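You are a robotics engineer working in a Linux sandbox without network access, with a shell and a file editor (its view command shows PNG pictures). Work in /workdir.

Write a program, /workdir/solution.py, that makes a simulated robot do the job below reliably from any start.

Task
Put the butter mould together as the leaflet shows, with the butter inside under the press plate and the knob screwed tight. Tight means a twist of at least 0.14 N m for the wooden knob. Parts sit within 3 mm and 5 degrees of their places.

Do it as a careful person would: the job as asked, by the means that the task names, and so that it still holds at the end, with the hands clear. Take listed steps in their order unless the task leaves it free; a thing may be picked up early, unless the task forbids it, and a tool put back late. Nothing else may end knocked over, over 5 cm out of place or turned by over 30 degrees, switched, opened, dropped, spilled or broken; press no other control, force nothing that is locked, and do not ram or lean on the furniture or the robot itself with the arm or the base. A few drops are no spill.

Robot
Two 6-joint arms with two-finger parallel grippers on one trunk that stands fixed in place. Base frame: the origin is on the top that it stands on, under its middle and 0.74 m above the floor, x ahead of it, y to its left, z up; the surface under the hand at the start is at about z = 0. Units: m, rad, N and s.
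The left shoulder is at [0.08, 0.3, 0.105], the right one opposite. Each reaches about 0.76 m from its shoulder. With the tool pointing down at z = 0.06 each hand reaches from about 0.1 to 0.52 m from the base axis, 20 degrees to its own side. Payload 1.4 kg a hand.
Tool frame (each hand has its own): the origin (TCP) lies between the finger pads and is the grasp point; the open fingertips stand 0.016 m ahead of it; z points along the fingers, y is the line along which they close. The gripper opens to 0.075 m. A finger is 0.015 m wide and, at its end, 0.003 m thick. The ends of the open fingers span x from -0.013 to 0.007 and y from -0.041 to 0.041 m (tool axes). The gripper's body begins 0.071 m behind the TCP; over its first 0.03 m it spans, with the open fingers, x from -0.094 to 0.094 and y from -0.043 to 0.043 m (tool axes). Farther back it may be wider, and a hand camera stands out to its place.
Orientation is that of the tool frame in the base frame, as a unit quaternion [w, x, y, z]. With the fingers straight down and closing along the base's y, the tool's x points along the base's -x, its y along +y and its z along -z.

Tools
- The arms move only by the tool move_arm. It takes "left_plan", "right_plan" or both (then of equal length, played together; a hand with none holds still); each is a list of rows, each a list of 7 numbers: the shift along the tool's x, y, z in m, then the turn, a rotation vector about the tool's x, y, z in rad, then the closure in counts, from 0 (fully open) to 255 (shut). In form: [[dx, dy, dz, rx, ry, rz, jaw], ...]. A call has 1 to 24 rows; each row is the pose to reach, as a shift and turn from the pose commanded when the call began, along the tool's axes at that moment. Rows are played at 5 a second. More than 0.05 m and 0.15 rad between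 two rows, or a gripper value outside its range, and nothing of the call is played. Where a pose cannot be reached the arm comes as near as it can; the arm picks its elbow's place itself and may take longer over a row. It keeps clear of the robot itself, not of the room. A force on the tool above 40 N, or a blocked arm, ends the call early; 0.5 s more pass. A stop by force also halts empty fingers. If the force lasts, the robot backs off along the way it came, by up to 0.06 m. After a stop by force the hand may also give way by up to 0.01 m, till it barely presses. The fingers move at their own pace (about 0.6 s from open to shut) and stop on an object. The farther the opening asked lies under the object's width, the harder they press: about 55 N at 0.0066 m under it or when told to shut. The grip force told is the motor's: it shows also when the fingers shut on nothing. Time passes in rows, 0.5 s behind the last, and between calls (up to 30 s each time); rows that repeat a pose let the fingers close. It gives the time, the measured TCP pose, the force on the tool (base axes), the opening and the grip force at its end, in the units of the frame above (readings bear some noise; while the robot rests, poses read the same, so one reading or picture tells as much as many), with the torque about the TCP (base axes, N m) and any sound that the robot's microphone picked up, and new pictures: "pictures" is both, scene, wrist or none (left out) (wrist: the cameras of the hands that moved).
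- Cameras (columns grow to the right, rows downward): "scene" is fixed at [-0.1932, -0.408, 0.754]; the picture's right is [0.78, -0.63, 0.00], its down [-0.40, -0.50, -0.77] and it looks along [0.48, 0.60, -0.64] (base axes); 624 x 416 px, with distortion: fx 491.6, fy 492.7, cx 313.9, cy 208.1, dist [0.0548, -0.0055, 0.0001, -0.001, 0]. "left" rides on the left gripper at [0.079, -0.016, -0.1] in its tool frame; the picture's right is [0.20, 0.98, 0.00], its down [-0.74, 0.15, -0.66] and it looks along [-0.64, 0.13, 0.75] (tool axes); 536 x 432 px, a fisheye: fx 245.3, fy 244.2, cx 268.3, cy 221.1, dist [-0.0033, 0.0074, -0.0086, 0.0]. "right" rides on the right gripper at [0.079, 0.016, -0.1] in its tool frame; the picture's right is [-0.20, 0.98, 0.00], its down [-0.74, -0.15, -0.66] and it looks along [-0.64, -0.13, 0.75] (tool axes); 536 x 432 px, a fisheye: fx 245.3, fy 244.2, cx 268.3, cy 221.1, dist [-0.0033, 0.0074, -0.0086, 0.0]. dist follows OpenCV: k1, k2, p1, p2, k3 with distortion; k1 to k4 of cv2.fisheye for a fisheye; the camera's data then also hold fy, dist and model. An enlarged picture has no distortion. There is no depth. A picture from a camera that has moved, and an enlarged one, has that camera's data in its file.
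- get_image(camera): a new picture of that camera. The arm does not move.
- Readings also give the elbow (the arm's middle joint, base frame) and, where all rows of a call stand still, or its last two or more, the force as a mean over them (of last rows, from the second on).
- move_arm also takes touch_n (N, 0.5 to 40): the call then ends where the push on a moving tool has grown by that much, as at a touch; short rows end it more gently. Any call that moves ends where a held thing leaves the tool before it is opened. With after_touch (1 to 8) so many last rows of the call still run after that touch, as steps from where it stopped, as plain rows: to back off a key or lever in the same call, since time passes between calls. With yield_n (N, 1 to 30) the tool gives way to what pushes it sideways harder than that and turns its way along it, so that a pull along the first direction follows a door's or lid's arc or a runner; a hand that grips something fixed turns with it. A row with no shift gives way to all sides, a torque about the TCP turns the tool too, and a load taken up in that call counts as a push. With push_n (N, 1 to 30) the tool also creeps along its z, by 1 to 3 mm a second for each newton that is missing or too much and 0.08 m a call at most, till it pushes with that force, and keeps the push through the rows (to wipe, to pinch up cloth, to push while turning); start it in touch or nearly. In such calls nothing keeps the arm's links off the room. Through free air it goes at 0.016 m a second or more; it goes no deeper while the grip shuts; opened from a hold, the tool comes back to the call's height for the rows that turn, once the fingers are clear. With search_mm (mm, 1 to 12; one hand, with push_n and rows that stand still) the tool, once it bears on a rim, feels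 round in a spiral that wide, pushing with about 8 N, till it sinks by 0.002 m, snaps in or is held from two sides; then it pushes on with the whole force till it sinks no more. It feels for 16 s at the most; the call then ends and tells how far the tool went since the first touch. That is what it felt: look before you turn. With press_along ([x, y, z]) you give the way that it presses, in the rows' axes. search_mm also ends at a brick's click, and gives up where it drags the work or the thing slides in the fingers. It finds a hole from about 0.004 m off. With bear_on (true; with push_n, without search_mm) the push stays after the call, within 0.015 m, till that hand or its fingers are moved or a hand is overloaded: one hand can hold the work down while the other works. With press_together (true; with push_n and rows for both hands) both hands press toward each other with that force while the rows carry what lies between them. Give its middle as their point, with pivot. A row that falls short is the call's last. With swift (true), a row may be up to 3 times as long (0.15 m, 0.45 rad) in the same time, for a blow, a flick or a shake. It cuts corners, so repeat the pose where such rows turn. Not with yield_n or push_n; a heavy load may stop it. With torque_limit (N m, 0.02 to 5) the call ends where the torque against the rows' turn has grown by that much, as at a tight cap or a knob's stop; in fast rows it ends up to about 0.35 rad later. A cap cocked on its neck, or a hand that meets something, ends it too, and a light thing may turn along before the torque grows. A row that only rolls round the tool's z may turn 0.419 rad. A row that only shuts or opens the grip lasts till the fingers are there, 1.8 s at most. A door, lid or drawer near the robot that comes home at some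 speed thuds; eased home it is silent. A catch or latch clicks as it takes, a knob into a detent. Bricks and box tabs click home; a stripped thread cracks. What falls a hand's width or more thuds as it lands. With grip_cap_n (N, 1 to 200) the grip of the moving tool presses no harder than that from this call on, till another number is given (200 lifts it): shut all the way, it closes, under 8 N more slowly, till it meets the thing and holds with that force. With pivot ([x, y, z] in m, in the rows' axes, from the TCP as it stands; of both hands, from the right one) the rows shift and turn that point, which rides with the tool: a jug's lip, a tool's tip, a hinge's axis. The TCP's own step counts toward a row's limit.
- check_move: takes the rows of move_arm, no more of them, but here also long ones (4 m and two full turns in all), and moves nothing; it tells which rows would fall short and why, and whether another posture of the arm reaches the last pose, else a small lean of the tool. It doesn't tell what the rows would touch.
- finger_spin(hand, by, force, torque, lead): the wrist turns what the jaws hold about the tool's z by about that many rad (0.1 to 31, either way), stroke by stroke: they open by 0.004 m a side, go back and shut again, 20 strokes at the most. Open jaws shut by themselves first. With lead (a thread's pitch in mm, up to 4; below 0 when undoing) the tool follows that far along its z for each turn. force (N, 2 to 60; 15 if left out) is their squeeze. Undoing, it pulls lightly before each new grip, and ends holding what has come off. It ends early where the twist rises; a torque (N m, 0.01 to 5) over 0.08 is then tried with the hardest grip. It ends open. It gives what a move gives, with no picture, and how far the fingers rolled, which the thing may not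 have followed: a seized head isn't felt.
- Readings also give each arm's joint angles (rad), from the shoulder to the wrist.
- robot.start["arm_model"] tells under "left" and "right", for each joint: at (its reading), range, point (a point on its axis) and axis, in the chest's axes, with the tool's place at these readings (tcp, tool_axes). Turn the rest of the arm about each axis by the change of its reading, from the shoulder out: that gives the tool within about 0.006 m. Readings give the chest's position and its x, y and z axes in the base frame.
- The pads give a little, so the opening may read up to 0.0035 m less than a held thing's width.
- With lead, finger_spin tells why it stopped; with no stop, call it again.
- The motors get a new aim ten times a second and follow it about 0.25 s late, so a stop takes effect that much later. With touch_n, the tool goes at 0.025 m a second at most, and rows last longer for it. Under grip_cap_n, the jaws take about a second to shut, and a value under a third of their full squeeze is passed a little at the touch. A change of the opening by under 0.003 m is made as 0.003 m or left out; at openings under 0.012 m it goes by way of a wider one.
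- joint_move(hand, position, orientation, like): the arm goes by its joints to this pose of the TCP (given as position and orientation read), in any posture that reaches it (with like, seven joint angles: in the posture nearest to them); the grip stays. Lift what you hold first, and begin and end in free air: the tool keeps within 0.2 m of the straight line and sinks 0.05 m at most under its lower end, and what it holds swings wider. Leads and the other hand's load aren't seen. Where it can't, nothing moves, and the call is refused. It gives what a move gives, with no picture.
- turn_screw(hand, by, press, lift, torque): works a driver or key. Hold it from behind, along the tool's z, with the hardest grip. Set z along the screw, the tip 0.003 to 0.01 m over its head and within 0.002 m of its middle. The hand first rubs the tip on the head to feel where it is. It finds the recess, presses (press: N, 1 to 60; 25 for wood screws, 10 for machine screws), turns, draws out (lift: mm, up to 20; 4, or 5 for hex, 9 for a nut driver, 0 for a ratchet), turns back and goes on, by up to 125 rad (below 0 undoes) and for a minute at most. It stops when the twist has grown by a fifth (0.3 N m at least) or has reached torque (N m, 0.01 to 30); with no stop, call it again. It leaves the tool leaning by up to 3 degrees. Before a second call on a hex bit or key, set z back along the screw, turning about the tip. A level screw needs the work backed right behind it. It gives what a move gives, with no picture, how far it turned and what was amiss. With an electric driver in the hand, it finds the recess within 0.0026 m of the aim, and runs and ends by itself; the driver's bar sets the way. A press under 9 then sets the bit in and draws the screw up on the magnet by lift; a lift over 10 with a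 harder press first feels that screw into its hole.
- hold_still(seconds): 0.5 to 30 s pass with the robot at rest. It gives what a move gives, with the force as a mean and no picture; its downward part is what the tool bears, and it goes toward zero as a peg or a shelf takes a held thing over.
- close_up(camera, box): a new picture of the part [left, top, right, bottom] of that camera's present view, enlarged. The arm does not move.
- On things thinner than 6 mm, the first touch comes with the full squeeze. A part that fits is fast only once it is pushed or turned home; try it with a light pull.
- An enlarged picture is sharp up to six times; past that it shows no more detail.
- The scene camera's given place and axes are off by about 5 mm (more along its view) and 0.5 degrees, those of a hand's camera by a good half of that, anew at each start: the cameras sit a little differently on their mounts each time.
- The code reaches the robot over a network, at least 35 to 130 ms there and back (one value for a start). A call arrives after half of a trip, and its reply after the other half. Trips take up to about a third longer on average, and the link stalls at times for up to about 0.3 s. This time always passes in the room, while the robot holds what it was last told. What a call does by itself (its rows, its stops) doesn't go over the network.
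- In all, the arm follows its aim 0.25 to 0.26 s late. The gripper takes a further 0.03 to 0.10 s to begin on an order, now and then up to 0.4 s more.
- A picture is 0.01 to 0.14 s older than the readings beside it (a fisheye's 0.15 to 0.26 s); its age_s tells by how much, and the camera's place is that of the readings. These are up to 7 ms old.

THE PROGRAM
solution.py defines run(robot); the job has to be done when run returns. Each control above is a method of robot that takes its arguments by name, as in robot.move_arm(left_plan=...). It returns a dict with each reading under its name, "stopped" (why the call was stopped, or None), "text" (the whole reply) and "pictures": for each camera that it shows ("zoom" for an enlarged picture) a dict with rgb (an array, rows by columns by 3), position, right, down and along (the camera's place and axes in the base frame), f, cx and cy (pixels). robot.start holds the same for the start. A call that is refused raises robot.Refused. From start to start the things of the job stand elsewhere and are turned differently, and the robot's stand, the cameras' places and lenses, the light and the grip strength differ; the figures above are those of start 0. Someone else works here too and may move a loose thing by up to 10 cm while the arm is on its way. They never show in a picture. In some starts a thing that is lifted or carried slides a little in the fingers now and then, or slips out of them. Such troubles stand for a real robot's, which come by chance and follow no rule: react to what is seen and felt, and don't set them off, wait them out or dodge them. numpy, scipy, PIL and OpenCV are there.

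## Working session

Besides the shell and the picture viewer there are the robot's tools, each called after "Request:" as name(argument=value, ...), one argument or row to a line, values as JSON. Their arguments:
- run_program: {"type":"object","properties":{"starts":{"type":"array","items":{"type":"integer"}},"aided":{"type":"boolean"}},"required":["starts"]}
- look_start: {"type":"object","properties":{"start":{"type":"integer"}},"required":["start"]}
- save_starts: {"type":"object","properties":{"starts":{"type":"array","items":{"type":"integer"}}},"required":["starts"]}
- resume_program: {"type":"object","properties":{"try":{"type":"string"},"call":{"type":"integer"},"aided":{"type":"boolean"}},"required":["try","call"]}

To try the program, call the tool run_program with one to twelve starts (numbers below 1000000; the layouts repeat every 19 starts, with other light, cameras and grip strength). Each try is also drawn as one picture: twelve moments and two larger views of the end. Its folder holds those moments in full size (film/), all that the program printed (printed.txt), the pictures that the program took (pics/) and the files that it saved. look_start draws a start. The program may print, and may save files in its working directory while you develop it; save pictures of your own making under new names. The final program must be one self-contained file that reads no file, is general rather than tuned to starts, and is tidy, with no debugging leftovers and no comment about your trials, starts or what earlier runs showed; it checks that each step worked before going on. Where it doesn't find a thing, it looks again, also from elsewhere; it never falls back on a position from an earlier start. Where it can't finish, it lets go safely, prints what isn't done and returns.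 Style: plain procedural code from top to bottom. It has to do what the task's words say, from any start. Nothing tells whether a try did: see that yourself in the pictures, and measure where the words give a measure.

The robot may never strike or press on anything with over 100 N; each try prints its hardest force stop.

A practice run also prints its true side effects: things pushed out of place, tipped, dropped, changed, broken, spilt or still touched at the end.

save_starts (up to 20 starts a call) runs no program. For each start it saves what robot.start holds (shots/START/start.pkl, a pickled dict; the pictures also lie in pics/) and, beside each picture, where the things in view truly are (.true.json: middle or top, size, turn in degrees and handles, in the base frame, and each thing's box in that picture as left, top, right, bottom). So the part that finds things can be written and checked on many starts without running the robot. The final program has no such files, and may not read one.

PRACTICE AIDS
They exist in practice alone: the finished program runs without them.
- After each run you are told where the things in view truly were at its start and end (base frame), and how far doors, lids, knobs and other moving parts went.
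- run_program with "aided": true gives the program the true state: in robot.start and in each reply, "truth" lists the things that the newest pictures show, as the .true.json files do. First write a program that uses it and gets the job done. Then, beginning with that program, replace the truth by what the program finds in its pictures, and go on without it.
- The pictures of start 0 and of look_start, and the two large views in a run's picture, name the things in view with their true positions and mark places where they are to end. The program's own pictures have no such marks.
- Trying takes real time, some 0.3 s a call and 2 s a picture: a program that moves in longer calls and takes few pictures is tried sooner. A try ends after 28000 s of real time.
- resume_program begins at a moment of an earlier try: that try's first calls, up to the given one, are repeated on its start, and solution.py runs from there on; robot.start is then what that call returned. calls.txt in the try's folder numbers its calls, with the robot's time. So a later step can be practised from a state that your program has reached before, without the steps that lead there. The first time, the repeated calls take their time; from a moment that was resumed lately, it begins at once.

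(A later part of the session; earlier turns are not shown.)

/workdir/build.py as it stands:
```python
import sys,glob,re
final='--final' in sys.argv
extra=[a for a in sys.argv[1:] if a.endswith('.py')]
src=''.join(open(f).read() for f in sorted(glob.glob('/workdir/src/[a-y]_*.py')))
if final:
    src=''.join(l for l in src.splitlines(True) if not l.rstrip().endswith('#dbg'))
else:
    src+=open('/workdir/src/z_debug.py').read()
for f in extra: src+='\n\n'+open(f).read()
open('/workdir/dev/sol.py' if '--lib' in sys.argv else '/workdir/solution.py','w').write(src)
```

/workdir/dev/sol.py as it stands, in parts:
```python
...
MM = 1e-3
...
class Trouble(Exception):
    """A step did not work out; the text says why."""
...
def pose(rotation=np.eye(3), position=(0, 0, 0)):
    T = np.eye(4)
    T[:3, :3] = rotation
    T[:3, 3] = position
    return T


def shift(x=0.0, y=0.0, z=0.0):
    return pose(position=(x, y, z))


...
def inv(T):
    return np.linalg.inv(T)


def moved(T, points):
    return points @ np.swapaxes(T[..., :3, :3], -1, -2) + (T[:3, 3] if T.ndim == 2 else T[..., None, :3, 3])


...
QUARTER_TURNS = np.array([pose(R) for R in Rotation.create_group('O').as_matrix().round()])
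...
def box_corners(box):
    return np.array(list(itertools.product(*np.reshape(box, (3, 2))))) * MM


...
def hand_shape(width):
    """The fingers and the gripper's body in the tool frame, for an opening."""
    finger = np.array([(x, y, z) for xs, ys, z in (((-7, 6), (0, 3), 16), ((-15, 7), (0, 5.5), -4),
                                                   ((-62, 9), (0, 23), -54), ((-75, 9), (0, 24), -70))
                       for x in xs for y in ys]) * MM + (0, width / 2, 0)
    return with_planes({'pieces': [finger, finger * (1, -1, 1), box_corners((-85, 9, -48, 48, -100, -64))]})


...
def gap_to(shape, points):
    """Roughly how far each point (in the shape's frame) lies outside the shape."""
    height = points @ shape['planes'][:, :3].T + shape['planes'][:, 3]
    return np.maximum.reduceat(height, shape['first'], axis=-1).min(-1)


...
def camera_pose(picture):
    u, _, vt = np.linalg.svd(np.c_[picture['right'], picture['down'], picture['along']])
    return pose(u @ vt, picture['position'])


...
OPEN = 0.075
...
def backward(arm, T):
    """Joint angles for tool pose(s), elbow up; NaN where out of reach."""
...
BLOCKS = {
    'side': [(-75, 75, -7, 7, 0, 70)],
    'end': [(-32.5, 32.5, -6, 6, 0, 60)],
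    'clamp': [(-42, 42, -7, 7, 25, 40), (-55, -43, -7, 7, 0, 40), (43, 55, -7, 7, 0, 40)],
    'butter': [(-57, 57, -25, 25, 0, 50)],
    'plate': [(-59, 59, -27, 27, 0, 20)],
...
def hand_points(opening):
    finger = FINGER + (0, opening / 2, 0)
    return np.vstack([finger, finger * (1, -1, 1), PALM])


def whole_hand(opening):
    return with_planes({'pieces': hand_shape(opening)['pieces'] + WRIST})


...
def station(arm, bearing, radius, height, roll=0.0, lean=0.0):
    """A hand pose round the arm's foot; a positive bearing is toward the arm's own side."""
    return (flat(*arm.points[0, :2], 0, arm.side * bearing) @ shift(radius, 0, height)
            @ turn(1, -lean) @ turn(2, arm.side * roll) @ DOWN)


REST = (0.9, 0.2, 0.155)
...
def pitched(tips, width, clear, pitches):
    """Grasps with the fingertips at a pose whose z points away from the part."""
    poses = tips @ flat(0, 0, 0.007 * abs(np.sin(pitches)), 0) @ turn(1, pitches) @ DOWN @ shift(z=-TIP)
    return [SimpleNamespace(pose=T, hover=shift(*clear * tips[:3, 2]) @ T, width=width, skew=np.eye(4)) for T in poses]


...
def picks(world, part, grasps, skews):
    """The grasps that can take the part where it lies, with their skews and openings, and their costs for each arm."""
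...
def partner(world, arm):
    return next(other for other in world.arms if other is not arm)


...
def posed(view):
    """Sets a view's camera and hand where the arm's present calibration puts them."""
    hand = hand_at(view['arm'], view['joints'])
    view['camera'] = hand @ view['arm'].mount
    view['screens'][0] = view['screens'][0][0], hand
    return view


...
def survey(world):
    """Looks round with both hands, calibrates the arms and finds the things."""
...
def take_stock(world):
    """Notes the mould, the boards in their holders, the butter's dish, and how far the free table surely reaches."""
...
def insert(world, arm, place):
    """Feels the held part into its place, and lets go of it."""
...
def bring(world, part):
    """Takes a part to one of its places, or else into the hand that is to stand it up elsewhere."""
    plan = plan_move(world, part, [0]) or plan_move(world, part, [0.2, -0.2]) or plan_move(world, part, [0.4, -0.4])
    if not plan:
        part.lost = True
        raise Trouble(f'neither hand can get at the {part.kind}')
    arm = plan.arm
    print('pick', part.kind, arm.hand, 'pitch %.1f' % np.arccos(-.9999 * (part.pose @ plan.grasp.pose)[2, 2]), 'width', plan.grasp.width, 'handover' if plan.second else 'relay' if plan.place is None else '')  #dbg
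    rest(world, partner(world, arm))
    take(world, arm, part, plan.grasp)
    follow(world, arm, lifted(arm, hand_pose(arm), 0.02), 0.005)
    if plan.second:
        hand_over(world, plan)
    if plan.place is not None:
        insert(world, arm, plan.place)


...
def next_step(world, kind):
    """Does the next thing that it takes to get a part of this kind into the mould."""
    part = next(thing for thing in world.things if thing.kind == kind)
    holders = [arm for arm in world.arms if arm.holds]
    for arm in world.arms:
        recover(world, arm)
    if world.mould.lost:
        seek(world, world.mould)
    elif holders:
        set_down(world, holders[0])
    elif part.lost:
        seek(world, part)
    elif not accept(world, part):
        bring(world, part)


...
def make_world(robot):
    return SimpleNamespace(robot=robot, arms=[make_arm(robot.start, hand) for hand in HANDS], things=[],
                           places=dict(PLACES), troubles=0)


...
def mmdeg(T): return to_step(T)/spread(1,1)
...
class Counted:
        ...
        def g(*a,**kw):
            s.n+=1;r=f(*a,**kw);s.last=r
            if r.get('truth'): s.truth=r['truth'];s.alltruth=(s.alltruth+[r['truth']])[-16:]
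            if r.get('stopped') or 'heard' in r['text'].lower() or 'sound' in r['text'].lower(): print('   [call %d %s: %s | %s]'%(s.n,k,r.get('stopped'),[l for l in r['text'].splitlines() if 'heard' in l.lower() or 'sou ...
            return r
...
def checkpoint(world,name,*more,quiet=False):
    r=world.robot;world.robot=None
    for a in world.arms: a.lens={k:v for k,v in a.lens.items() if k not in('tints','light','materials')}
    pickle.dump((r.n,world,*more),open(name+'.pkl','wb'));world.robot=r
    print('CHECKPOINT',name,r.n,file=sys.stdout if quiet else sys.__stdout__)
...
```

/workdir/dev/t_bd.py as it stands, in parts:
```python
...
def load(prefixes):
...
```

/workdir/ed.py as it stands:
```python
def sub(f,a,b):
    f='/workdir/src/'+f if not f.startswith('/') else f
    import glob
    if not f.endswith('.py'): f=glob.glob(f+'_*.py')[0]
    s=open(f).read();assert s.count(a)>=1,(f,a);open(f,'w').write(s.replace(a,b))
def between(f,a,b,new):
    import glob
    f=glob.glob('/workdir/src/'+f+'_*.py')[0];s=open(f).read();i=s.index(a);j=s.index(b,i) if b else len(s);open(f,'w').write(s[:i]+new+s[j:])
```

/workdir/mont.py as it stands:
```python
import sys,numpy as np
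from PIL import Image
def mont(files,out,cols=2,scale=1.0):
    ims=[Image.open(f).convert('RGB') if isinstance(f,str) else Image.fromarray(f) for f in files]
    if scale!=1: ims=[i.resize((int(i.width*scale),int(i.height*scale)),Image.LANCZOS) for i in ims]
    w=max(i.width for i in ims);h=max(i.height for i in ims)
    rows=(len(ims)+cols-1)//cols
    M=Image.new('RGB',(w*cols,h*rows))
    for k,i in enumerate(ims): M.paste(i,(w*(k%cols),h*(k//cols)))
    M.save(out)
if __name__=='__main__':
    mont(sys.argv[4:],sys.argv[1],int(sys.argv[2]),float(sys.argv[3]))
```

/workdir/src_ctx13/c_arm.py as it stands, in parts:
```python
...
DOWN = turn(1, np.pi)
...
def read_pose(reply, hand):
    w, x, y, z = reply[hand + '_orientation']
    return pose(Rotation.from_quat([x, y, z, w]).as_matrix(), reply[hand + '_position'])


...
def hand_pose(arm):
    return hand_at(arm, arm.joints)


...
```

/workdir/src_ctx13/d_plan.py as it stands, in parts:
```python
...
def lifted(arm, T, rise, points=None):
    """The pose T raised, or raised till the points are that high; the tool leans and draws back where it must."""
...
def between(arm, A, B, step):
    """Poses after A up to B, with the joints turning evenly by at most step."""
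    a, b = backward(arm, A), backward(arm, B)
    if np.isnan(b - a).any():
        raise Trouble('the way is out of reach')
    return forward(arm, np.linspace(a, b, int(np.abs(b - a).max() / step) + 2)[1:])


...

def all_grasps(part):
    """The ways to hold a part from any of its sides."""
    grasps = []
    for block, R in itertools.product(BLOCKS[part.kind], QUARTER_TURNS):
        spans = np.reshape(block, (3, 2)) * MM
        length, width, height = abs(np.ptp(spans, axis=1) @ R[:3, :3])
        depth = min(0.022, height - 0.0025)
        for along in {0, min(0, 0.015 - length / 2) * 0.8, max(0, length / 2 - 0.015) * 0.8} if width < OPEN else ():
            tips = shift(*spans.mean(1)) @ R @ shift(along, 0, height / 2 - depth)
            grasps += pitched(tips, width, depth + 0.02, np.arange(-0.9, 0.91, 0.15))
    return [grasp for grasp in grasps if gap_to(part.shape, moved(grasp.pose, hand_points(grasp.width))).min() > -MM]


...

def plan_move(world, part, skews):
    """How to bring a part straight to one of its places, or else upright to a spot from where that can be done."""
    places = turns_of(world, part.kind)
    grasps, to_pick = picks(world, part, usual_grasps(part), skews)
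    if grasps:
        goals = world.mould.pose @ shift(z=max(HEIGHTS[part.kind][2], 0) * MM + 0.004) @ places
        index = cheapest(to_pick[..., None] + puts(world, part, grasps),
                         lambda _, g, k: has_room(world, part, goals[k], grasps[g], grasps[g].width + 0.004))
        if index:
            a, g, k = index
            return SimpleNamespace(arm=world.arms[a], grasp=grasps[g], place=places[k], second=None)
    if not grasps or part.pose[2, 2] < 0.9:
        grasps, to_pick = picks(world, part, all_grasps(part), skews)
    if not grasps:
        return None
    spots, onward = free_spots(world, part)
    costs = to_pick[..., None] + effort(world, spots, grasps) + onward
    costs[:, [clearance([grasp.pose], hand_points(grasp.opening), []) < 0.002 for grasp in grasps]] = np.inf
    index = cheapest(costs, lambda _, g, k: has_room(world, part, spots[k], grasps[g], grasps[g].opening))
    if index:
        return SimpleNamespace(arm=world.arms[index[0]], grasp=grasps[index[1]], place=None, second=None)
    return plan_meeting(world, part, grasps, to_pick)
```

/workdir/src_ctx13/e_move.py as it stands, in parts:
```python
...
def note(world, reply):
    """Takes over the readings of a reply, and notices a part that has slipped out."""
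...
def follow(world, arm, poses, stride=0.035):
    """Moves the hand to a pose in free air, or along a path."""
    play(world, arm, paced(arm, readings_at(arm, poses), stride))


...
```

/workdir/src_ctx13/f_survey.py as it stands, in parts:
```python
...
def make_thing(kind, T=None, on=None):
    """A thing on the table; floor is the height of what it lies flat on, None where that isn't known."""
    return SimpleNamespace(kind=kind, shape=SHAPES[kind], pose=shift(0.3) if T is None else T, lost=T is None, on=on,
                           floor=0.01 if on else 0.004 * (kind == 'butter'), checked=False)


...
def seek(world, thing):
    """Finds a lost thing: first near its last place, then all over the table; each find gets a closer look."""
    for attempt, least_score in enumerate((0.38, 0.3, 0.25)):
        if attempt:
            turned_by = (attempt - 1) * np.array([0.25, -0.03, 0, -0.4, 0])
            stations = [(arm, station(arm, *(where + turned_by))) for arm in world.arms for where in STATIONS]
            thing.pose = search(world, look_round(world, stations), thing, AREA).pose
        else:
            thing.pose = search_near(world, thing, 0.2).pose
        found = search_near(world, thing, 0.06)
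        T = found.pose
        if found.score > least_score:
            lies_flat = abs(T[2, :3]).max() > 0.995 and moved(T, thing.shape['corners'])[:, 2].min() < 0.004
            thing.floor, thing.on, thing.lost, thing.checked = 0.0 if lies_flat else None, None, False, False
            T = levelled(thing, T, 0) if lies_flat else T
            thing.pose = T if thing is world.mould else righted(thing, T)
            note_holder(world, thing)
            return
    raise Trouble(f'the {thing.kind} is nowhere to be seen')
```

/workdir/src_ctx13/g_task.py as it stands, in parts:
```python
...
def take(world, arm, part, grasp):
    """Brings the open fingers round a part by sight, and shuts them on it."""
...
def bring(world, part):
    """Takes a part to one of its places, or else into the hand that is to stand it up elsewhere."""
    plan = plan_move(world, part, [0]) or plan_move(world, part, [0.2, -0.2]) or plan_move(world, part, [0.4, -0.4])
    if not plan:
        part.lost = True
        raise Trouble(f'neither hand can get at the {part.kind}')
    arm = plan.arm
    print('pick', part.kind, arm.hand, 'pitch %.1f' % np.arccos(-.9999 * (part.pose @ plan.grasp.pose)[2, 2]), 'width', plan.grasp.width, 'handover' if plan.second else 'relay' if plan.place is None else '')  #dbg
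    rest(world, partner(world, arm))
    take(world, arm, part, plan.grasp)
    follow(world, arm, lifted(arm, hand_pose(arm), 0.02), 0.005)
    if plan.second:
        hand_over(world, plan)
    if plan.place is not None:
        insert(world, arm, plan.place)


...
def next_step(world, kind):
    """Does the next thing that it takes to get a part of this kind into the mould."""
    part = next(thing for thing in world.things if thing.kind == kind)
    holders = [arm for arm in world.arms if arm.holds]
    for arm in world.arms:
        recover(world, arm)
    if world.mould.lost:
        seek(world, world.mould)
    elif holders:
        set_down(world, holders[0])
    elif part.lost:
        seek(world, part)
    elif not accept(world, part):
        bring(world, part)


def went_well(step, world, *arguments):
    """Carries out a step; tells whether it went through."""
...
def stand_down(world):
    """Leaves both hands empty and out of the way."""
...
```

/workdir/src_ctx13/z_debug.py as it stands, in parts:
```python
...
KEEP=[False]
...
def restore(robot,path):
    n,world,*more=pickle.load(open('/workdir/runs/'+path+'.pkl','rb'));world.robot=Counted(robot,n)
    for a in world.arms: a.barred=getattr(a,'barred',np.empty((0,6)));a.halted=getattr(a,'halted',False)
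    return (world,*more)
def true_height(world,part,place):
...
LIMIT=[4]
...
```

```bash
cd /workdir; cat dev/x_probe.py | head -50; cat runs/089_start111/pics/003_left.json; echo; cat runs/089_start111/pics/048_zoom.json; python3 -c "
import pickle;s=pickle.load(open('shots/111/start.pkl','rb'));print(s.keys());print({k:v for k,v in s['pictures']['left'].items() if k!='rgb'})"; cat dev/x_self2.py | head -40
```

```text
@logged
def run(robot):
    KEEP[0]=True;LIMIT[0]=10
    world,=restore(robot,'080_start96/plate1')
    note(world,robot.start)
    for a in world.arms: a.aim=read_pose(robot.start,a.hand);a.opening=a.width
    part=next(t for t in world.things if t.kind=='plate');part.pose=flat(.181,-.118,0,-4*DEG)
    world.troubles=0
    while world.places['plate'] and world.troubles<10:
        went_well(next_step,world,'plate')
    stand_down(world)
    print('left',world.places['plate'],'troubles',world.troubles,file=sys.__stdout__)
{"position": [0.3403, 0.3115, 0.2391], "right": [-0.296, 0.9545, -0.0371], "down": [0.5836, 0.2114, 0.7841], "along": [0.7562, 0.2104, -0.6195], "f": 245.3, "cx": 268.3, "cy": 221.1, "fy": 244.2, "dist": [-0.0033, 0.0074, -0.0086, 0.0], "model": "fisheye", "age_s": 0.2}
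{"position": [0.2561, 0.2527, 0.2133], "right": [0.9991, 0.0338, -0.0235], "down": [0.0411, -0.788, 0.6144], "along": [0.0022, -0.6148, -0.7887], "f": 286.7, "cx": 233.9, "cy": 435.1, "age_s": 0.21}dict_keys(['stopped', 'text', 'clock', 'left_position', 'left_orientation', 'left_wrist_force', 'left_ft_torque', 'left_width', 'left_finger_force', 'left_joint angles', 'left_elbow', 'right_position', 'right_orientation', 'right_wrist_force', 'right_ft_torque', 'right_width', 'right_finger_force', 'right_joint angles', 'right_elbow', 'chest position', 'chest axes', 'pictures', 'arm_model'])
{'position': array([0.3188, 0.2798, 0.2259]), 'right': array([-0.2035,  0.979 ,  0.0031]), 'down': array([0.7581, 0.1556, 0.6334]), 'along': array([ 0.6196,  0.1311, -0.7739]), 'f': 245.3, 'cx': 268.3, 'cy': 221.1, 'fy': 244.2, 'dist': array([-0.0033,  0.0074, -0.0086,  0.    ]), 'model': 'fisheye', 'age_s': 0.194}
def run(robot):
    world=make_world(robot);rng=np.random.default_rng(2);out=[]
    t0=time.time()
    for arm in world.arms: rest(world,arm)
    for arm in world.arms:
        follow(world,arm,way_to(arm,station(arm,-0.7,0.3,0.14)))
        n=0
        while n<900:
            T=shift(rng.uniform(0.07,0.3),-arm.side*rng.uniform(-0.2,0.3),rng.uniform(0.01,0.2))
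            lean=rng.uniform(0,1.1);d=rng.uniform(0,2*np.pi)
            T=T@turn(2,d)@turn(1,lean)@turn(2,rng.uniform(0,2*np.pi))@DOWN
            if slack(arm,T)<0.03: continue
            q=backward(arm,T)
            if moved(T,hand_points(0.03))[:,2].min()<-0.002 or crowding(arm,T)>0: continue
            path=forward(arm,np.linspace(arm.joints,q,7)[1:])
            rows=[[*map(float,to_step(P)),0] for P in inv(arm.aim)@path]
            try: c=robot.check_move(**{arm.hand+'_plan':rows})
            except robot.Refused as e: n+=1;continue
            out.append((arm.hand,q,T,c['text']));n+=1
        rest(world,arm)
    pickle.dump((out,world.arms),open('self.pkl','wb'))
    print(sum('meet' in o[3] for o in out),len(out),time.time()-t0, list(c.keys()))
```

```bash
cd /workdir; for f in runs/0[3-8]*/full.txt; do grep -a -A8 "slipped out" $f | grep -a "slipped\|^SEEK\|^pick" | head -4 | awk -v f=$f 'NR==1{printf "%s ", substr(f,6,12)} {print substr($0,1,150)}' | sed -e 's/Trouble: the//; s/slipped out of the fingers.//; s/(.err.*tilt.,//' | tr '\n' '|' | cut -c1-260; [ -n "$(grep -a 'slipped out' $f)" ] && echo; done 2>/dev/null | grep -v '^$' | tail -50
```

```text
032_start16/  knob |SEEK knob 0.44 (0.40 0.49) [ 503.9 -157.    34.4] [ 0.6 -0.2 -0.7]  135, 'vs 137')|SEEK knob 0.49 (0.46 0.52) [ 503.7 -157.3   34.8] [-0.1  0.7 -0.7]  135, 'vs 138')|pick knob right pitch 0.4 width 0.026000000000000002 handover|
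032_start17/  side |SEEK side 0.26 (0.35 0.21) [278.7 317.5  51.1] [0.  1.  0.1]  6, 'vs 82')|SEEK side 0.32 (0.44 0.21) [283.2  42.4  10.7] [ 0. -0.  1.]  63, 'vs 2')|SEEK side 0.62 (0.64 0.60) [232.5 301.2  10. ] [ 0.  -0.1  1. ]  6, 'vs 6')|
032_start18/  side |SEEK side 0.68 (0.69 0.68) [289.1 443.3  38.1] [-0.   0.9 -0.4]  114, 'vs 113')|pick side left pitch 0.5 width 0.07 handover| side |
040_start33/  butter |SEEK butter 3 0.58 (0.59) [ 467.4 -111.8    1.4] [0.  0.1 1. ]  0, 'vs 5')|SEEK butter 3 0.31 (0.39) [ 463.6 -112.7    2.7] [-0.  -0.1  1. ]  0, 'vs 7')|SEEK butter 16 0.63 (0.68) [ 469.3 -113.5   52.4] [ 0.   0.1 -1. ]  0, 'vs 177')|
040_start36/  side |SEEK side 3 0.69 (0.68) [288.8 284.7  30.7] [ 0.  1. -0.]  90, 'vs 90')|SEEK side 3 0.60 (0.61) [288.6 285.4  31.3] [ 0.  1. -0.]  90, 'vs 90')|pick side left pitch 0.0 width 0.07 handover|
059_start45/  butter |SEEK butter 3 0.68 (0.64) [356.5 332.3  22.1] [-0.  0.  1.] None|SEEK butter 3 0.60 (0.61) [356.8 331.3  21.9] [-0. -0.  1.] None|
059_start54/  side |SEEK side 3 0.65 (0.64) [239.6 -55.1  23.3] [ 0. -0.  1.] None|SEEK side 3 0.66 (0.70) [240.  -54.6  23.4] [-0. -0.  1.] None|pick side right pitch 0.0 width 0.014 |
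064_start63/  plate |SEEK plate 3 0.69 (0.65) [171.3 -45.4   2.3] [ 0. -0.  1.] None|SEEK plate 3 0.72 (0.73) [170.8 -45.4   3.3] [-0.  0.  1.] None|pick plate left pitch 0.0 width 0.054 |
064_start67/  side |SEEK side 3 0.52 (0.55) [263.2 376.8  23.9] [ 0. -0.  1.] None|SEEK side 3 0.53 (0.55) [262.2 377.3  24. ] [ 0. -0.  1.] None|pick side left pitch 0.1 width 0.014 |
077_start69/  side |SEEK side 3 0.29 (0.44) [296.8 188.6  41.7] [0.1 0.1 1. ] None|SEEK side 3 0.36 (0.46) [296.  186.3  33.4] [-0.  -0.1  1. ] None|SEEK side 16 0.65 (0.68) [307.8 346.5  28.9] [-0.  -0.9  0.5] None|
077_start75/  side |SEEK side 3 0.76 (0.77) [290.4 449.5  39.4] [-0.   0.9 -0.4] None|SEEK side 3 0.74 (0.77) [290.4 449.7  39.8] [-0.   0.9 -0.4] None|pick side left pitch 0.7 width 0.07 handover|
078_start80/  side |SEEK side 3 0.52 (0.55) [180.7 183.4  11.2] [-0.  0.  1.] None|SEEK side 3 0.58 (0.59) [180.1 183.5  10.4] [-0.  0.  1.] None|pick side left pitch 0.0 width 0.014 |
080_start96/  plate |SEEK plate 3 0.69 (0.68) [ 252.5 -261.7    3. ] [ 0. -0.  1.] None|SEEK plate 3 0.68 (0.68) [ 252.9 -261.7    2.4] [0. 0. 1.] None|pick plate right pitch 0.1 width 0.054 |
087_start0/f  side |SEEK side 3 0.63 (0.64) [318.9 152.2   0.5] [ 0. -0.  1.]  0, 'vs 1')|SEEK side 3 0.63 (0.66) [318.7 151.8   0. ] [ 0. -0.  1.]  0, 'vs 0')|pick side left pitch 0.0 width 0.014 |
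087_start1/f  side |SEEK side 3 0.68 (0.70) [312.3 361.5  27.6] [-0.2  1.   0.1]  87, 'vs 87')|SEEK side 3 0.70 (0.71) [312.8 362.1  27.6] [-0.2  1.   0. ]  87, 'vs 87')|pick side left pitch 0.1 width 0.07 handover|
087_start2/f  side |SEEK side 3 0.52 (0.51) [222.5 367.6  24.3] [0.  0.1 1. ]  0, 'vs 3')|SEEK side 3 0.57 (0.57) [225.3 367.2  23.9] [0. 0. 1.]  0, 'vs 1')|pick side left pitch 0.0 width 0.014 |
087_start3/f  side |SEEK side 3 0.62 (0.65) [226.9 152.3  16.4] [-0.1  1.   0.1]  86, 'vs 87')|SEEK side 3 0.56 (0.59) [226.8 152.5  15.1] [-0.1  1.   0.1]  86, 'vs 86')|pick side left pitch 0.0 width 0.07 handover|
087_start4/f  clamp |SEEK clamp 3 0.41 (0.43) [ 370.5 -227.3   -0.9] [0. 0. 1.]  0, 'vs 0')|SEEK clamp 3 0.44 (0.46) [ 369.7 -226.7   -1.1] [-0. -0.  1.]  0, 'vs 1')|pick clamp right pitch 0.0 width 0.014 |
087_start5/f  end |SEEK end 3 0.52 (0.49) [498.5 428.7  31.9] [ 1.  0. -0.]  90, 'vs 90')|SEEK end 3 0.50 (0.58) [469.8 429.5   1.3] [-0. -0.  1.]  90, 'vs 2')|pick end left pitch 0.1 width 0.012 |
087_start6/f  side |SEEK side 3 0.73 (0.73) [297.4 371.6  22.1] [-0.1  1.   0. ]  88, 'vs 88')|SEEK side 3 0.72 (0.73) [297.8 371.9  22.3] [-0.1  1.   0. ]  88, 'vs 88')|pick side left pitch 0.0 width 0.07 handover|
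087_start7/f  side |SEEK side 3 0.55 (0.60) [312.7 496.8  28.3] [ 0. -0.  1.]  0, 'vs 1')|SEEK side 3 0.59 (0.65) [315.5 499.9  26.1] [ 0.  -0.1  1. ]  0, 'vs 4')|pick side left pitch 0.1 width 0.014 |
```

```bash
cd /workdir; cat > dev/rebuild.py <<'E'
"""python3 dev/rebuild.py RUN START : world after the survey, from a final build's pictures"""
import sys;sys.path.insert(0,'/workdir/dev')
import sol,glob,json,re
from sol import *
run_,st=sys.argv[1:3]
def load(f):
    p=json.load(open(f[:-4]+'.json'));p['rgb']=cv2.imread(f)[...,::-1].copy()
    for k in('position','right','down','along'): p[k]=np.array(p[k])
    return p
start=pickle.load(open('/workdir/shots/%s/start.pkl'%st,'rb'))
world=make_world(SimpleNamespace(start=start,truth=[],n=35))
files=[f for f in sorted(glob.glob('/workdir/runs/%s/pics/*.png'%run_)) if not f.split('/')[-1].startswith('000')]
def view_of(f,arm):
    p=load(f);arm.joints=backward(arm,camera_pose(p)@inv(arm.given_mount));other=partner(world,arm)
    return posed({'pictures':[p],'arm':arm,'joints':arm.joints,'screens':[(hand_shape(arm.width),None),(whole_hand(other.width),station(other,*REST))]})
def lr(world,stations,thing=None):
    return [view_of(files.pop(0),arm) for arm,_ in stations]
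sol.look_round=lr;sol.rest=lambda *a:None
survey(world);take_stock(world)
for t in world.things: print(t.kind,t.lost,t.pose[:3,3]*1e3)
import os;os.chdir('/workdir/runs/'+run_);checkpoint(world,'surveyed')
E
PYTHONPATH=. python3 - <<'E'
from ed import *
sub('g',"""        part.lost = True
        raise Trouble(f'neither hand""","""        part.lost = True
        world.things.sort(key=lambda thing: thing is part)  # its twin, which may be in the way, goes first
        raise Trouble(f'neither hand""")
sub('g',"""    part = next(thing for thing in world.things if thing.kind == kind)
""","""    part = max((thing for thing in world.things if thing.kind == kind), key=lambda thing: thing.lost)
""")
E
python3 build.py --lib; time python3 dev/rebuild.py 089_start111 111
```

```text
base False [245.9 -78.4   0. ]
side holder False [222.8 174.8   0. ]
end holder False [391.1 121.9   0. ]
butter False [ 392.6 -384.3    4. ]
knob False [ 422.6 -200.1    0. ]
plate False [ 172.5 -448.4    0. ]
clamp False [ 292.4 -542.     0. ]
clamp False [ 191.1 -222.8    0. ]
side False [252.3 169.1  10. ]
side False [193.4 180.6  10. ]
end False [395.8  92.2  10. ]
end False [386.4 151.5  10. ]
dish False [ 392.6 -384.3    0. ]
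CHECKPOINT surveyed 35
real	1m8.852s
user	1m13.066s
sys	0m2.131s
```

```bash
cd /workdir; cat > dev/x_rebuilt.py <<'E'
@logged
def run(robot):
    KEEP[0]=True;LIMIT[0]=10
    world,=restore(robot,'089_start111/surveyed');world.robot.n=47
    note(world,robot.start)
    for a in world.arms: a.aim=read_pose(robot.start,a.hand);a.opening=a.width
    part=next(t for t in world.things if t.kind=='side');part.lost=True;part.on=None
    world.troubles=0
    while world.places['side'] and world.troubles<4:
        went_well(next_step,world,'side')
        checkpoint(world,'at%d'%world.robot.n,quiet=True)
    stand_down(world)
    print('left',len(world.places['side']),'troubles',world.troubles,file=sys.__stdout__)
E
python3 build.py dev/x_rebuilt.py
```

```text
(no output)
```

Request:
resume_program(
  try="089_start111",
  call=47,
  aided=true,
)

```text
start 111: the program ran to its end; ended at 503 s after 121 calls; force stops 1, the hardest at 40 N; side effects: none; picture: runs/091_start111/film.png
truly, at the start (base frame, m): mould base middle [0.247, -0.079, 0.011], turned -178.0 degrees; mould side middle [0.193, 0.179, 0.045], turned 79.0 degrees; mould end middle [0.386, 0.151, 0.04], turned -81.0 degrees; mould clamp middle [0.296, -0.544, 0.02], turned -43.0 degrees; mould side middle [0.251, 0.168, 0.045], turned 79.0 degrees; mould end middle [0.396, 0.092, 0.04], turned -81.0 degrees; mould clamp middle [0.193, -0.224, 0.02], turned 3.0 degrees; butter block middle [0.396, -0.386, 0.029], turned -79.0 degrees; press plate middle [0.175, -0.451, 0.016], turned 102.0 degrees; wooden knob middle [0.424, -0.201, 0.019], turned 40.0 degrees; butter dish middle [0.396, -0.386, 0.005], turned -79.0 degrees; end holder middle [0.391, 0.122, 0.012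], turned -81.0 degrees; side holder middle [0.222, 0.174, 0.012], turned -101.0 degrees; scrubbing brush middle [0.71, 0.373, 0.042], turned -96.0 degrees; leaflet middle [0.645, -0.061, 0.133], turned -92.0 degrees
truly, at the end (base frame, m): mould base middle [0.247, -0.079, 0.011], turned -178.0 degrees; mould side middle [0.25, 0.015, 0.068], turned -172.0 degrees; mould end middle [0.386, 0.151, 0.04], turned -81.0 degrees; mould clamp middle [0.296, -0.544, 0.02], turned -43.0 degrees; mould side middle [0.247, 0.056, 0.067], turned -172.0 degrees; mould end middle [0.396, 0.092, 0.04], turned -81.0 degrees; mould clamp middle [0.193, -0.224, 0.02], turned 3.0 degrees; butter block middle [0.396, -0.386, 0.029], turned -79.0 degrees; press plate middle [0.175, -0.451, 0.016], turned 102.0 degrees; wooden knob middle [0.424, -0.201, 0.019], turned 40.0 degrees; butter dish middle [0.396, -0.386, 0.005], turned -79.0 degrees; end holder middle [0.391, 0.122, 0.012], turned -81.0 degrees; side holder middle [0.244, 0.047, 0.035], turned 8.0 degrees
left 2 troubles 4
```

```bash
cd /workdir; d=$(ls -d runs/* | tail -1); echo $d; grep -a "SEEK\|Trouble\|INSPECT\|pick\|refit\|CHECKP" $d/full.txt | cut -c1-200
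```

```text
runs/091_start111
SEEK side 3 0.28 (0.43) [177.1 158.   46.8] [0.  0.1 1. ] ('err', array([ -6.9, -23.5,  36.5]), 'tilt', 7, 'vs 8')
SEEK side 3 0.20 (0.44) [192.5 218.7  22.7] [-0.  0.  1.] ('err', array([ 4.2, 40.3, 12.7]), 'tilt', 7, 'vs 3')
SEEK side 16 0.62 (0.70) [258.8 164.2  27.3] [-0.  -0.9  0.4] ('err', array([ 0.2,  1.6, -0.2]), 'tilt', 63, 'vs 64')
SEEK side 3 0.70 (0.76) [258.9 164.8  27.1] [-0.  -0.9  0.4] ('err', array([ 0.3,  2.3, -0.1]), 'tilt', 63, 'vs 63')
CHECKPOINT at107 107
Trouble: neither hand can get at the side.
CHECKPOINT trouble107 107
CHECKPOINT at107 107
SEEK side 3 0.65 (0.71) [258.6 164.4  27.6] [-0.  -0.9  0.4] ('err', array([0. , 2.1, 0.2]), 'tilt', 63, 'vs 63')
SEEK side 3 0.70 (0.77) [258.6 164.2  26.8] [-0.  -0.9  0.5] ('err', array([ 0.1,  1.7, -0.2]), 'tilt', 63, 'vs 63')
CHECKPOINT at124 124
pick side left pitch 0.0 width 0.014 relay
  refit side holder 0.56 0.41 345 [-0.4 -0.4 -0.6  0.4 -0.  -0.1]
  refit side 0.54 0.39 358 [-0.2  4.9  0.2 -2.5  0.4 -0.2]
  refit side holder 0.62 0.49 291 [ 0.6 -0.4  0.1  0.2 -0.   0.2]
  refit side 0.50 0.28 391 [ 2.3  1.   1.8  0.1 -0.6  0.2]
  refit side 0.44 0.37 360 [ 0.  -3.  -3.7 -1.3 -1.   0.5]
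CHECKPOINT at137 137
Trouble: a move was stopped: stopped in row 1 (left hand): the force on the tool passed its limit at 40 N (the readings are from after the stop); the commanded pose is now the measured one.
CHECKPOINT trouble145 145
CHECKPOINT at145 145
pick side left pitch 0.0 width 0.014 
  refit side 0.42 0.17 390 [ 0.3 -0.2 -0.  -0.1 -0.5  0.1]
  refit side 0.39 0.24 378 [ 0.6 -7.7  0.5 -4.9  0.4  0.4]
Trouble: the way is out of reach.
CHECKPOINT trouble151 151
CHECKPOINT at151 151
pick side right pitch 0.1 width 0.014 
  refit side 0.39 0.21 256 [-2.1 -2.3 -0.   4.2  3.1  0.5]
  refit side 0.30 0.19 336 [ 0.4 -1.8 -0.1 -0.6  0.2 -0.4]
  refit side 0.29 0.19 339 [ 1.7 -2.1 -0.  -0.5  0.6  0.4]
Trouble: the side is not where it was.
CHECKPOINT trouble166 166
CHECKPOINT at166 166
```

```bash
cd /workdir; ls runs/091_start111/*.jpg; python3 mont.py pics/a.png 2 0.75 $(ls runs/091_start111/v0{07,08,09,10,11,12,13,14}* 2>/dev/null | tr ' ' '?' ) 2>&1 | tail -1; sed -n 15,60p runs/091_start111/full.txt | cut -c1-200
```

```text
runs/091_start111/v001_seek_side.jpg
runs/091_start111/v002_seek_side.jpg
runs/091_start111/v003_seek_side.jpg
runs/091_start111/v004_seek_side.jpg
runs/091_start111/v005_seek_side.jpg
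runs/091_start111/v006_seek_side.jpg
runs/091_start111/v007_refit_side .jpg
runs/091_start111/v008_refit_side.jpg
runs/091_start111/v009_refit_side .jpg
runs/091_start111/v010_refit_side.jpg
runs/091_start111/v011_refit_side.jpg
runs/091_start111/v012_refit_side.jpg
runs/091_start111/v013_refit_side.jpg
runs/091_start111/v014_refit_side.jpg
runs/091_start111/v015_refit_side.jpg
runs/091_start111/v016_refit_side.jpg
  search ['-0.38', '-0.38', '-0.29', '-0.80', '-0.53', '0.69', '-0.49', '0.58', '0.13', '-0.37', '0.16', '-0.28', '0.70']
SEEK side 3 0.70 (0.77) [258.6 164.2  26.8] [-0.  -0.9  0.5] ('err', array([ 0.1,  1.7, -0.2]), 'tilt', 63, 'vs 63')
CHECKPOINT at124 124
pick side left pitch 0.0 width 0.014 relay
  refit side holder 0.56 0.41 345 [-0.4 -0.4 -0.6  0.4 -0.  -0.1]
  refit side 0.54 0.39 358 [-0.2  4.9  0.2 -2.5  0.4 -0.2]
  alike ['102', '80']
  grooves 0.44 0.18
  refit side holder 0.62 0.49 291 [ 0.6 -0.4  0.1  0.2 -0.   0.2]
  refit side 0.50 0.28 391 [ 2.3  1.   1.8  0.1 -0.6  0.2]
  refit side 0.44 0.37 360 [ 0.  -3.  -3.7 -1.3 -1.   0.5]
  short [-2.6  0.5  3.4 -1.1  0.6 -0.1]  then [-0.3  0.2  1.1  0.2  0.   0.1] skew 0.2
  width 0.0139 51.9
CHECKPOINT at137 137
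  load 0.40  [-1.1  0.7  0.2 -0.4 -2.1  0.1]   [call 145 move_arm: stopped in row 1 (left hand): the force on the tool passed its limit at 40 N (the readings are from after the stop); the commanded po
Trouble: a move was stopped: stopped in row 1 (left hand): the force on the tool passed its limit at 40 N (the readings are from after the stop); the commanded pose is now the measured one.
CHECKPOINT trouble145 145
CHECKPOINT at145 145
pick side left pitch 0.0 width 0.014 
NUDGED side ['0.13', '0.09', '0.28', '0.09', '0.03']
  refit side 0.42 0.17 390 [ 0.3 -0.2 -0.  -0.1 -0.5  0.1]
  refit side 0.39 0.24 378 [ 0.6 -7.7  0.5 -4.9  0.4  0.4]
Trouble: the way is out of reach.
CHECKPOINT trouble151 151
CHECKPOINT at151 151
pick side right pitch 0.1 width 0.014 
  refit side 0.39 0.21 256 [-2.1 -2.3 -0.   4.2  3.1  0.5]
  refit side 0.30 0.19 336 [ 0.4 -1.8 -0.1 -0.6  0.2 -0.4]
  refit side 0.29 0.19 339 [ 1.7 -2.1 -0.  -0.5  0.6  0.4]
  short [ 4.7  0.2 32.3  1.3  0.9 -0.5]  then [ 4.7 -0.7 32.5  2.1  1.5 -0.3] skew 0.0
  width 0.0 38.1
Trouble: the side is not where it was.
CHECKPOINT trouble166 166
CHECKPOINT at166 166
```

View /workdir/runs/091_start111/film.png

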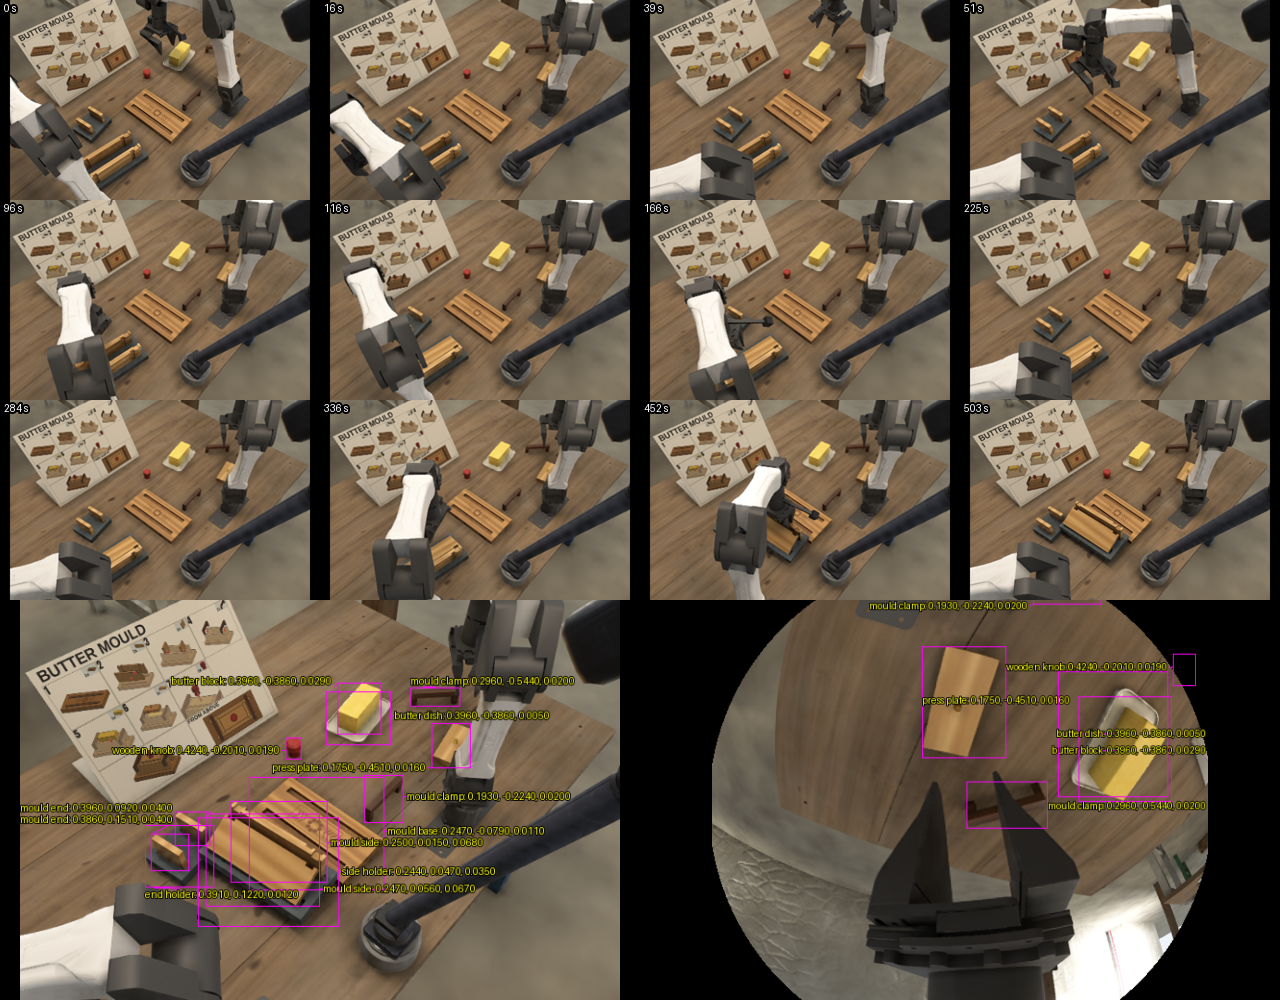

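```bash
cd /workdir; cp src_ctx13/g_task.py src/g_task.py; python3 build.py --lib; cat > dev/t_wedge.py <<'E'
import sys;sys.path.insert(0,'/workdir/dev')
import sol,glob,io,contextlib
from sol import *
class U(pickle.Unpickler):
    def find_class(s,m,n): return getattr(sol,n) if m in('<run_path>','__main__') else super().find_class(m,n)
w=U(open('/workdir/runs/091_start111/at107.pkl','rb')).load()[1]
sides=[t for t in w.things if t.kind=='side'];part=min(sides,key=lambda t:abs(t.pose[2,2]));twin=max(sides,key=lambda t:abs(t.pose[2,2]))
H=next(t for t in w.things if t.kind=='side holder')
np.set_printoptions(precision=2)
print(moved(inv(H.pose)@part.pose,box_corners((0,0,-7,7,0,70)))[:4]*1e3, mmdeg(inv(H.pose)@twin.pose))
def grasps_of(part,depth_max,blocks,pitches=np.arange(-0.9,0.91,0.15)):
    grasps = []
    for block, R in itertools.product(blocks, QUARTER_TURNS):
        spans = np.reshape(block, (3, 2)) * MM
        length, width, height = abs(np.ptp(spans, axis=1) @ R[:3, :3])
        depth = min(depth_max, height - 0.0025)
        for along in {0, min(0, 0.015 - length / 2) * 0.8, max(0, length / 2 - 0.015) * 0.8} if width < OPEN else ():
            tips = shift(*spans.mean(1)) @ R @ shift(along, 0, height / 2 - depth)
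            grasps += pitched(tips, width, depth + 0.02, pitches)
    return [grasp for grasp in grasps if gap_to(part.shape, moved(grasp.pose, hand_points(grasp.width))).min() > -MM]
for blocks in (BLOCKS['side'],[(-100,100,-7,7,0,64)]):
  for d in (0.022,0.008,0.006,0.004):
    for skews in ([0],[.2,-.2],[.4,-.4]):
        gs,c=picks(w,part,grasps_of(part,d,blocks),skews)
        print(blocks[0][1],d,skews,len(gs),[(g.width,round(float(c[:,i].min()),2),round(float(np.arccos(-(part.pose@g.skew@g.pose)[2,2])),2)) for i,g in sorted(enumerate(gs),key=lambda p:c[:,p[0]].min())[:3]])
E
python3 dev/t_wedge.py
```

```text
[[ -2.77 -40.43  33.37]
 [ -1.75  22.09  64.84]
 [ -3.13 -34.13  20.88]
 [ -2.11  28.39  52.34]] [ 0. 30. 10.  0.  0.  0.]
75 0.022 [0] 0 []
75 0.022 [0.2, -0.2] 0 []
75 0.022 [0.4, -0.4] 0 []
75 0.008 [0] 0 []
75 0.008 [0.2, -0.2] 0 []
75 0.008 [0.4, -0.4] 0 []
75 0.006 [0] 0 []
75 0.006 [0.2, -0.2] 0 []
75 0.006 [0.4, -0.4] 0 []
75 0.004 [0] 0 []
75 0.004 [0.2, -0.2] 0 []
75 0.004 [0.4, -0.4] 0 []
100 0.022 [0] 0 []
100 0.022 [0.2, -0.2] 0 []
100 0.022 [0.4, -0.4] 0 []
100 0.008 [0] 0 []
100 0.008 [0.2, -0.2] 0 []
100 0.008 [0.4, -0.4] 2 [(np.float64(0.014), 2.21, 0.99), (np.float64(0.014), 2.31, 0.92)]
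100 0.006 [0] 0 []
100 0.006 [0.2, -0.2] 0 []
100 0.006 [0.4, -0.4] 4 [(np.float64(0.014), 1.85, 0.92), (np.float64(0.014), 1.88, 0.99), (np.float64(0.014), 2.1, 0.86)]
100 0.004 [0] 0 []
100 0.004 [0.2, -0.2] 0 []
100 0.004 [0.4, -0.4] 5 [(np.float64(0.014), 2.01, 0.86), (np.float64(0.014), 2.05, 0.99), (np.float64(0.014), 2.05, 0.92)]
```

```bash
cd /workdir; cat > dev/x_wedge.py <<'E'
_all=all_grasps
def all_grasps(part,most=0.009):
    grasps = []
    for block, R in itertools.product(BLOCKS[part.kind], QUARTER_TURNS):
        spans = np.reshape(block, (3, 2)) * MM
        length, width, height = abs(np.ptp(spans, axis=1) @ R[:3, :3])
        depth = min(most, height - 0.0025)
        for along in {0} if width < OPEN else ():
            tips = shift(*spans.mean(1)) @ R @ shift(along, 0, height / 2 - depth)
            grasps += pitched(tips, width, depth + 0.02, np.arange(-0.9, 0.91, 0.15))
    return [grasp for grasp in grasps if gap_to(part.shape, moved(grasp.pose, hand_points(grasp.width))).min() > -MM]
def tell(world):
    world.robot.get_image(camera='scene')
    print([(t['name'][-11:],np.round(np.array(t['centre'])*1e3).tolist(),t.get('tilt')) for t in world.robot.truth if 'side' in t['name']],file=sys.__stdout__)
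@logged
def run(robot):
    KEEP[0]=False;LIMIT[0]=10
    world,=restore(robot,'091_start111/at124')
    sides=[t for t in world.things if t.kind=='side'];twin=max(sides,key=lambda t:abs(t.pose[2,2]))
    plan=plan_move(world,twin,[0]);arm=plan.arm
    print(mmdeg(plan.grasp.pose@inv(DOWN)),plan.grasp.opening,file=sys.__stdout__)
    tell(world)
    take(world,arm,twin,plan.grasp);tell(world)
    follow(world, arm, lifted(arm, hand_pose(arm), 0.02), 0.005);tell(world)
    follow(world, arm, lifted(arm, hand_pose(arm), 0.02), 0.005);tell(world)
    follow(world, arm, lifted(arm, hand_pose(arm), 0.04), 0.005);tell(world)
E
python3 build.py dev/x_wedge.py
```

```text
(no output)
```

Request:
resume_program(
  try="091_start111",
  call=124,
  aided=true,
)

```text
start 111: the program ran to its end; ended at 415 s after 19 calls; force stops 0; side effects: bm side is still touched; picture: runs/092_start111/film.png
truly, at the start (base frame, m): mould base middle [0.247, -0.079, 0.011], turned -178.0 degrees; mould side middle [0.193, 0.179, 0.045], turned 79.0 degrees; mould end middle [0.386, 0.151, 0.04], turned -81.0 degrees; mould clamp middle [0.296, -0.544, 0.02], turned -43.0 degrees; mould side middle [0.251, 0.168, 0.045], turned 79.0 degrees; mould end middle [0.396, 0.092, 0.04], turned -81.0 degrees; mould clamp middle [0.193, -0.224, 0.02], turned 3.0 degrees; butter block middle [0.396, -0.386, 0.029], turned -79.0 degrees; press plate middle [0.175, -0.451, 0.016], turned 102.0 degrees; wooden knob middle [0.424, -0.201, 0.019], turned 40.0 degrees; butter dish middle [0.396, -0.386, 0.005], turned -79.0 degrees; end holder middle [0.391, 0.122, 0.012], turned -81.0 degrees; side holder middle [0.222, 0.174, 0.012], turned -101.0 degrees; scrubbing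 brush middle [0.71, 0.373, 0.042], turned -96.0 degrees; leaflet middle [0.645, -0.061, 0.133], turned -92.0 degrees
truly, at the end (base frame, m): mould base middle [0.247, -0.079, 0.011], turned -178.0 degrees; mould side middle [0.18, 0.184, 0.115], turned 79.0 degrees; mould end middle [0.386, 0.151, 0.04], turned -81.0 degrees; mould clamp middle [0.296, -0.544, 0.02], turned -43.0 degrees; mould side middle [0.224, 0.169, 0.031], turned 79.0 degrees; mould end middle [0.396, 0.092, 0.04], turned -81.0 degrees; mould clamp middle [0.193, -0.224, 0.02], turned 3.0 degrees; butter block middle [0.396, -0.386, 0.029], turned -79.0 degrees; press plate middle [0.175, -0.451, 0.016], turned 102.0 degrees; wooden knob middle [0.424, -0.201, 0.019], turned 40.0 degrees; side holder middle [0.222, 0.174, 0.012], turned -101.0 degrees; end holder middle [0.391, 0.122, 0.012], turned -81.0 degrees; butter dish middle [0.396, -0.386, 0.005], turned -79.0 degrees
[-0.  0. 77.  0.  0.  0.] 0.034
[('mould side', [189.0, 180.0, 45.0], 7), ('mould side', [228.0, 169.0, 43.0], 63), ('side holder', [222.0, 174.0, 12.0], 0)]
[('mould side', [189.0, 180.0, 46.0], 8), ('mould side', [228.0, 169.0, 42.0], 64), ('side holder', [222.0, 174.0, 12.0], 0)]
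[('mould side', [182.0, 184.0, 61.0], 4), ('mould side', [224.0, 169.0, 31.0], 90), ('side holder', [222.0, 174.0, 12.0], 0)]
[('mould side', [179.0, 186.0, 78.0], 3), ('mould side', [224.0, 169.0, 31.0], 90), ('side holder', [222.0, 174.0, 12.0], 0)]
[('mould side', [180.0, 184.0, 115.0], 12), ('mould side', [224.0, 169.0, 31.0], 90), ('side holder', [222.0, 174.0, 12.0], 0)]
```

```bash
cd /workdir; PYTHONPATH=. python3 - <<'E'
from ed import *
sub('d','''def all_grasps(part):
    """The ways to hold a part from any of its sides."""''','''def all_grasps(part, bite=2.0):
    """The ways to hold a part from any of its sides; the fingers go no deeper than bite times their opening."""''')
sub('d',"depth = min(0.022, height - 0.0025)","depth = min(0.022, height - 0.0025, bite * width)")
sub('d',"def plan_move(world, part, skews):","def plan_move(world, part, skews, bite):")
sub('d',"picks(world, part, all_grasps(part), skews)","picks(world, part, all_grasps(part, bite), skews)")
open('/workdir/src/d_plan.py','a').write('''

def plan_for(world, part):
    """A plan with a straight and deep grasp, or else a lesser one; a part that stands in a slot is not twisted."""
    for skew, bite in itertools.product([0] if part.on else [0, 0.2, 0.4], [2.0, 0.65]):
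        if plan := plan_move(world, part, {skew, -skew}, bite):
            return plan
    part.blocked = True
    world.things.sort(key=lambda thing: thing is part)  # its twin may be in the way, and goes first
    raise Trouble(f'neither hand can get at the {part.kind}')
''')
between('g',"    plan = plan_move(world, part, [0]) or","    arm = plan.arm\n","    plan = plan_for(world, part)\n")
sub('g',"    elif part.lost:\n","    elif part.lost or part.blocked:\n")
sub('f',"floor=0.01 if on else 0.004 * (kind == 'butter'), checked=False)","floor=0.01 if on else 0.004 * (kind == 'butter'), checked=False, blocked=False)")
sub('f',"""            thing.floor, thing.on, thing.lost, thing.checked = 0.0 if lies_flat else None, None, False, False
""","""            thing.floor, thing.on = 0.0 if lies_flat else None, None
            thing.lost = thing.checked = thing.blocked = False
""")
sub('z',"    return (world,*more)","    for t in world.things: t.blocked=getattr(t,'blocked',False)\n    return (world,*more)")
E
echo "091_start111/at124 2" > dev/resume.txt; cat > dev/x_rebuilt.py <<'E'
@logged
def run(robot):
    KEEP[0]=True;LIMIT[0]=10
    world,=restore(robot,'091_start111/at124')
    world.things.sort(key=lambda t:t.kind=='side' and t.pose[2,2]>.9)
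    world.troubles=0
    while world.places['side'] and world.troubles<6:
        went_well(next_step,world,'side')
        checkpoint(world,'at%d'%world.robot.n,quiet=True)
    stand_down(world)
    print('left',len(world.places['side']),'troubles',world.troubles,file=sys.__stdout__)
E
python3 build.py dev/x_rebuilt.py
```

```text
(no output)
```

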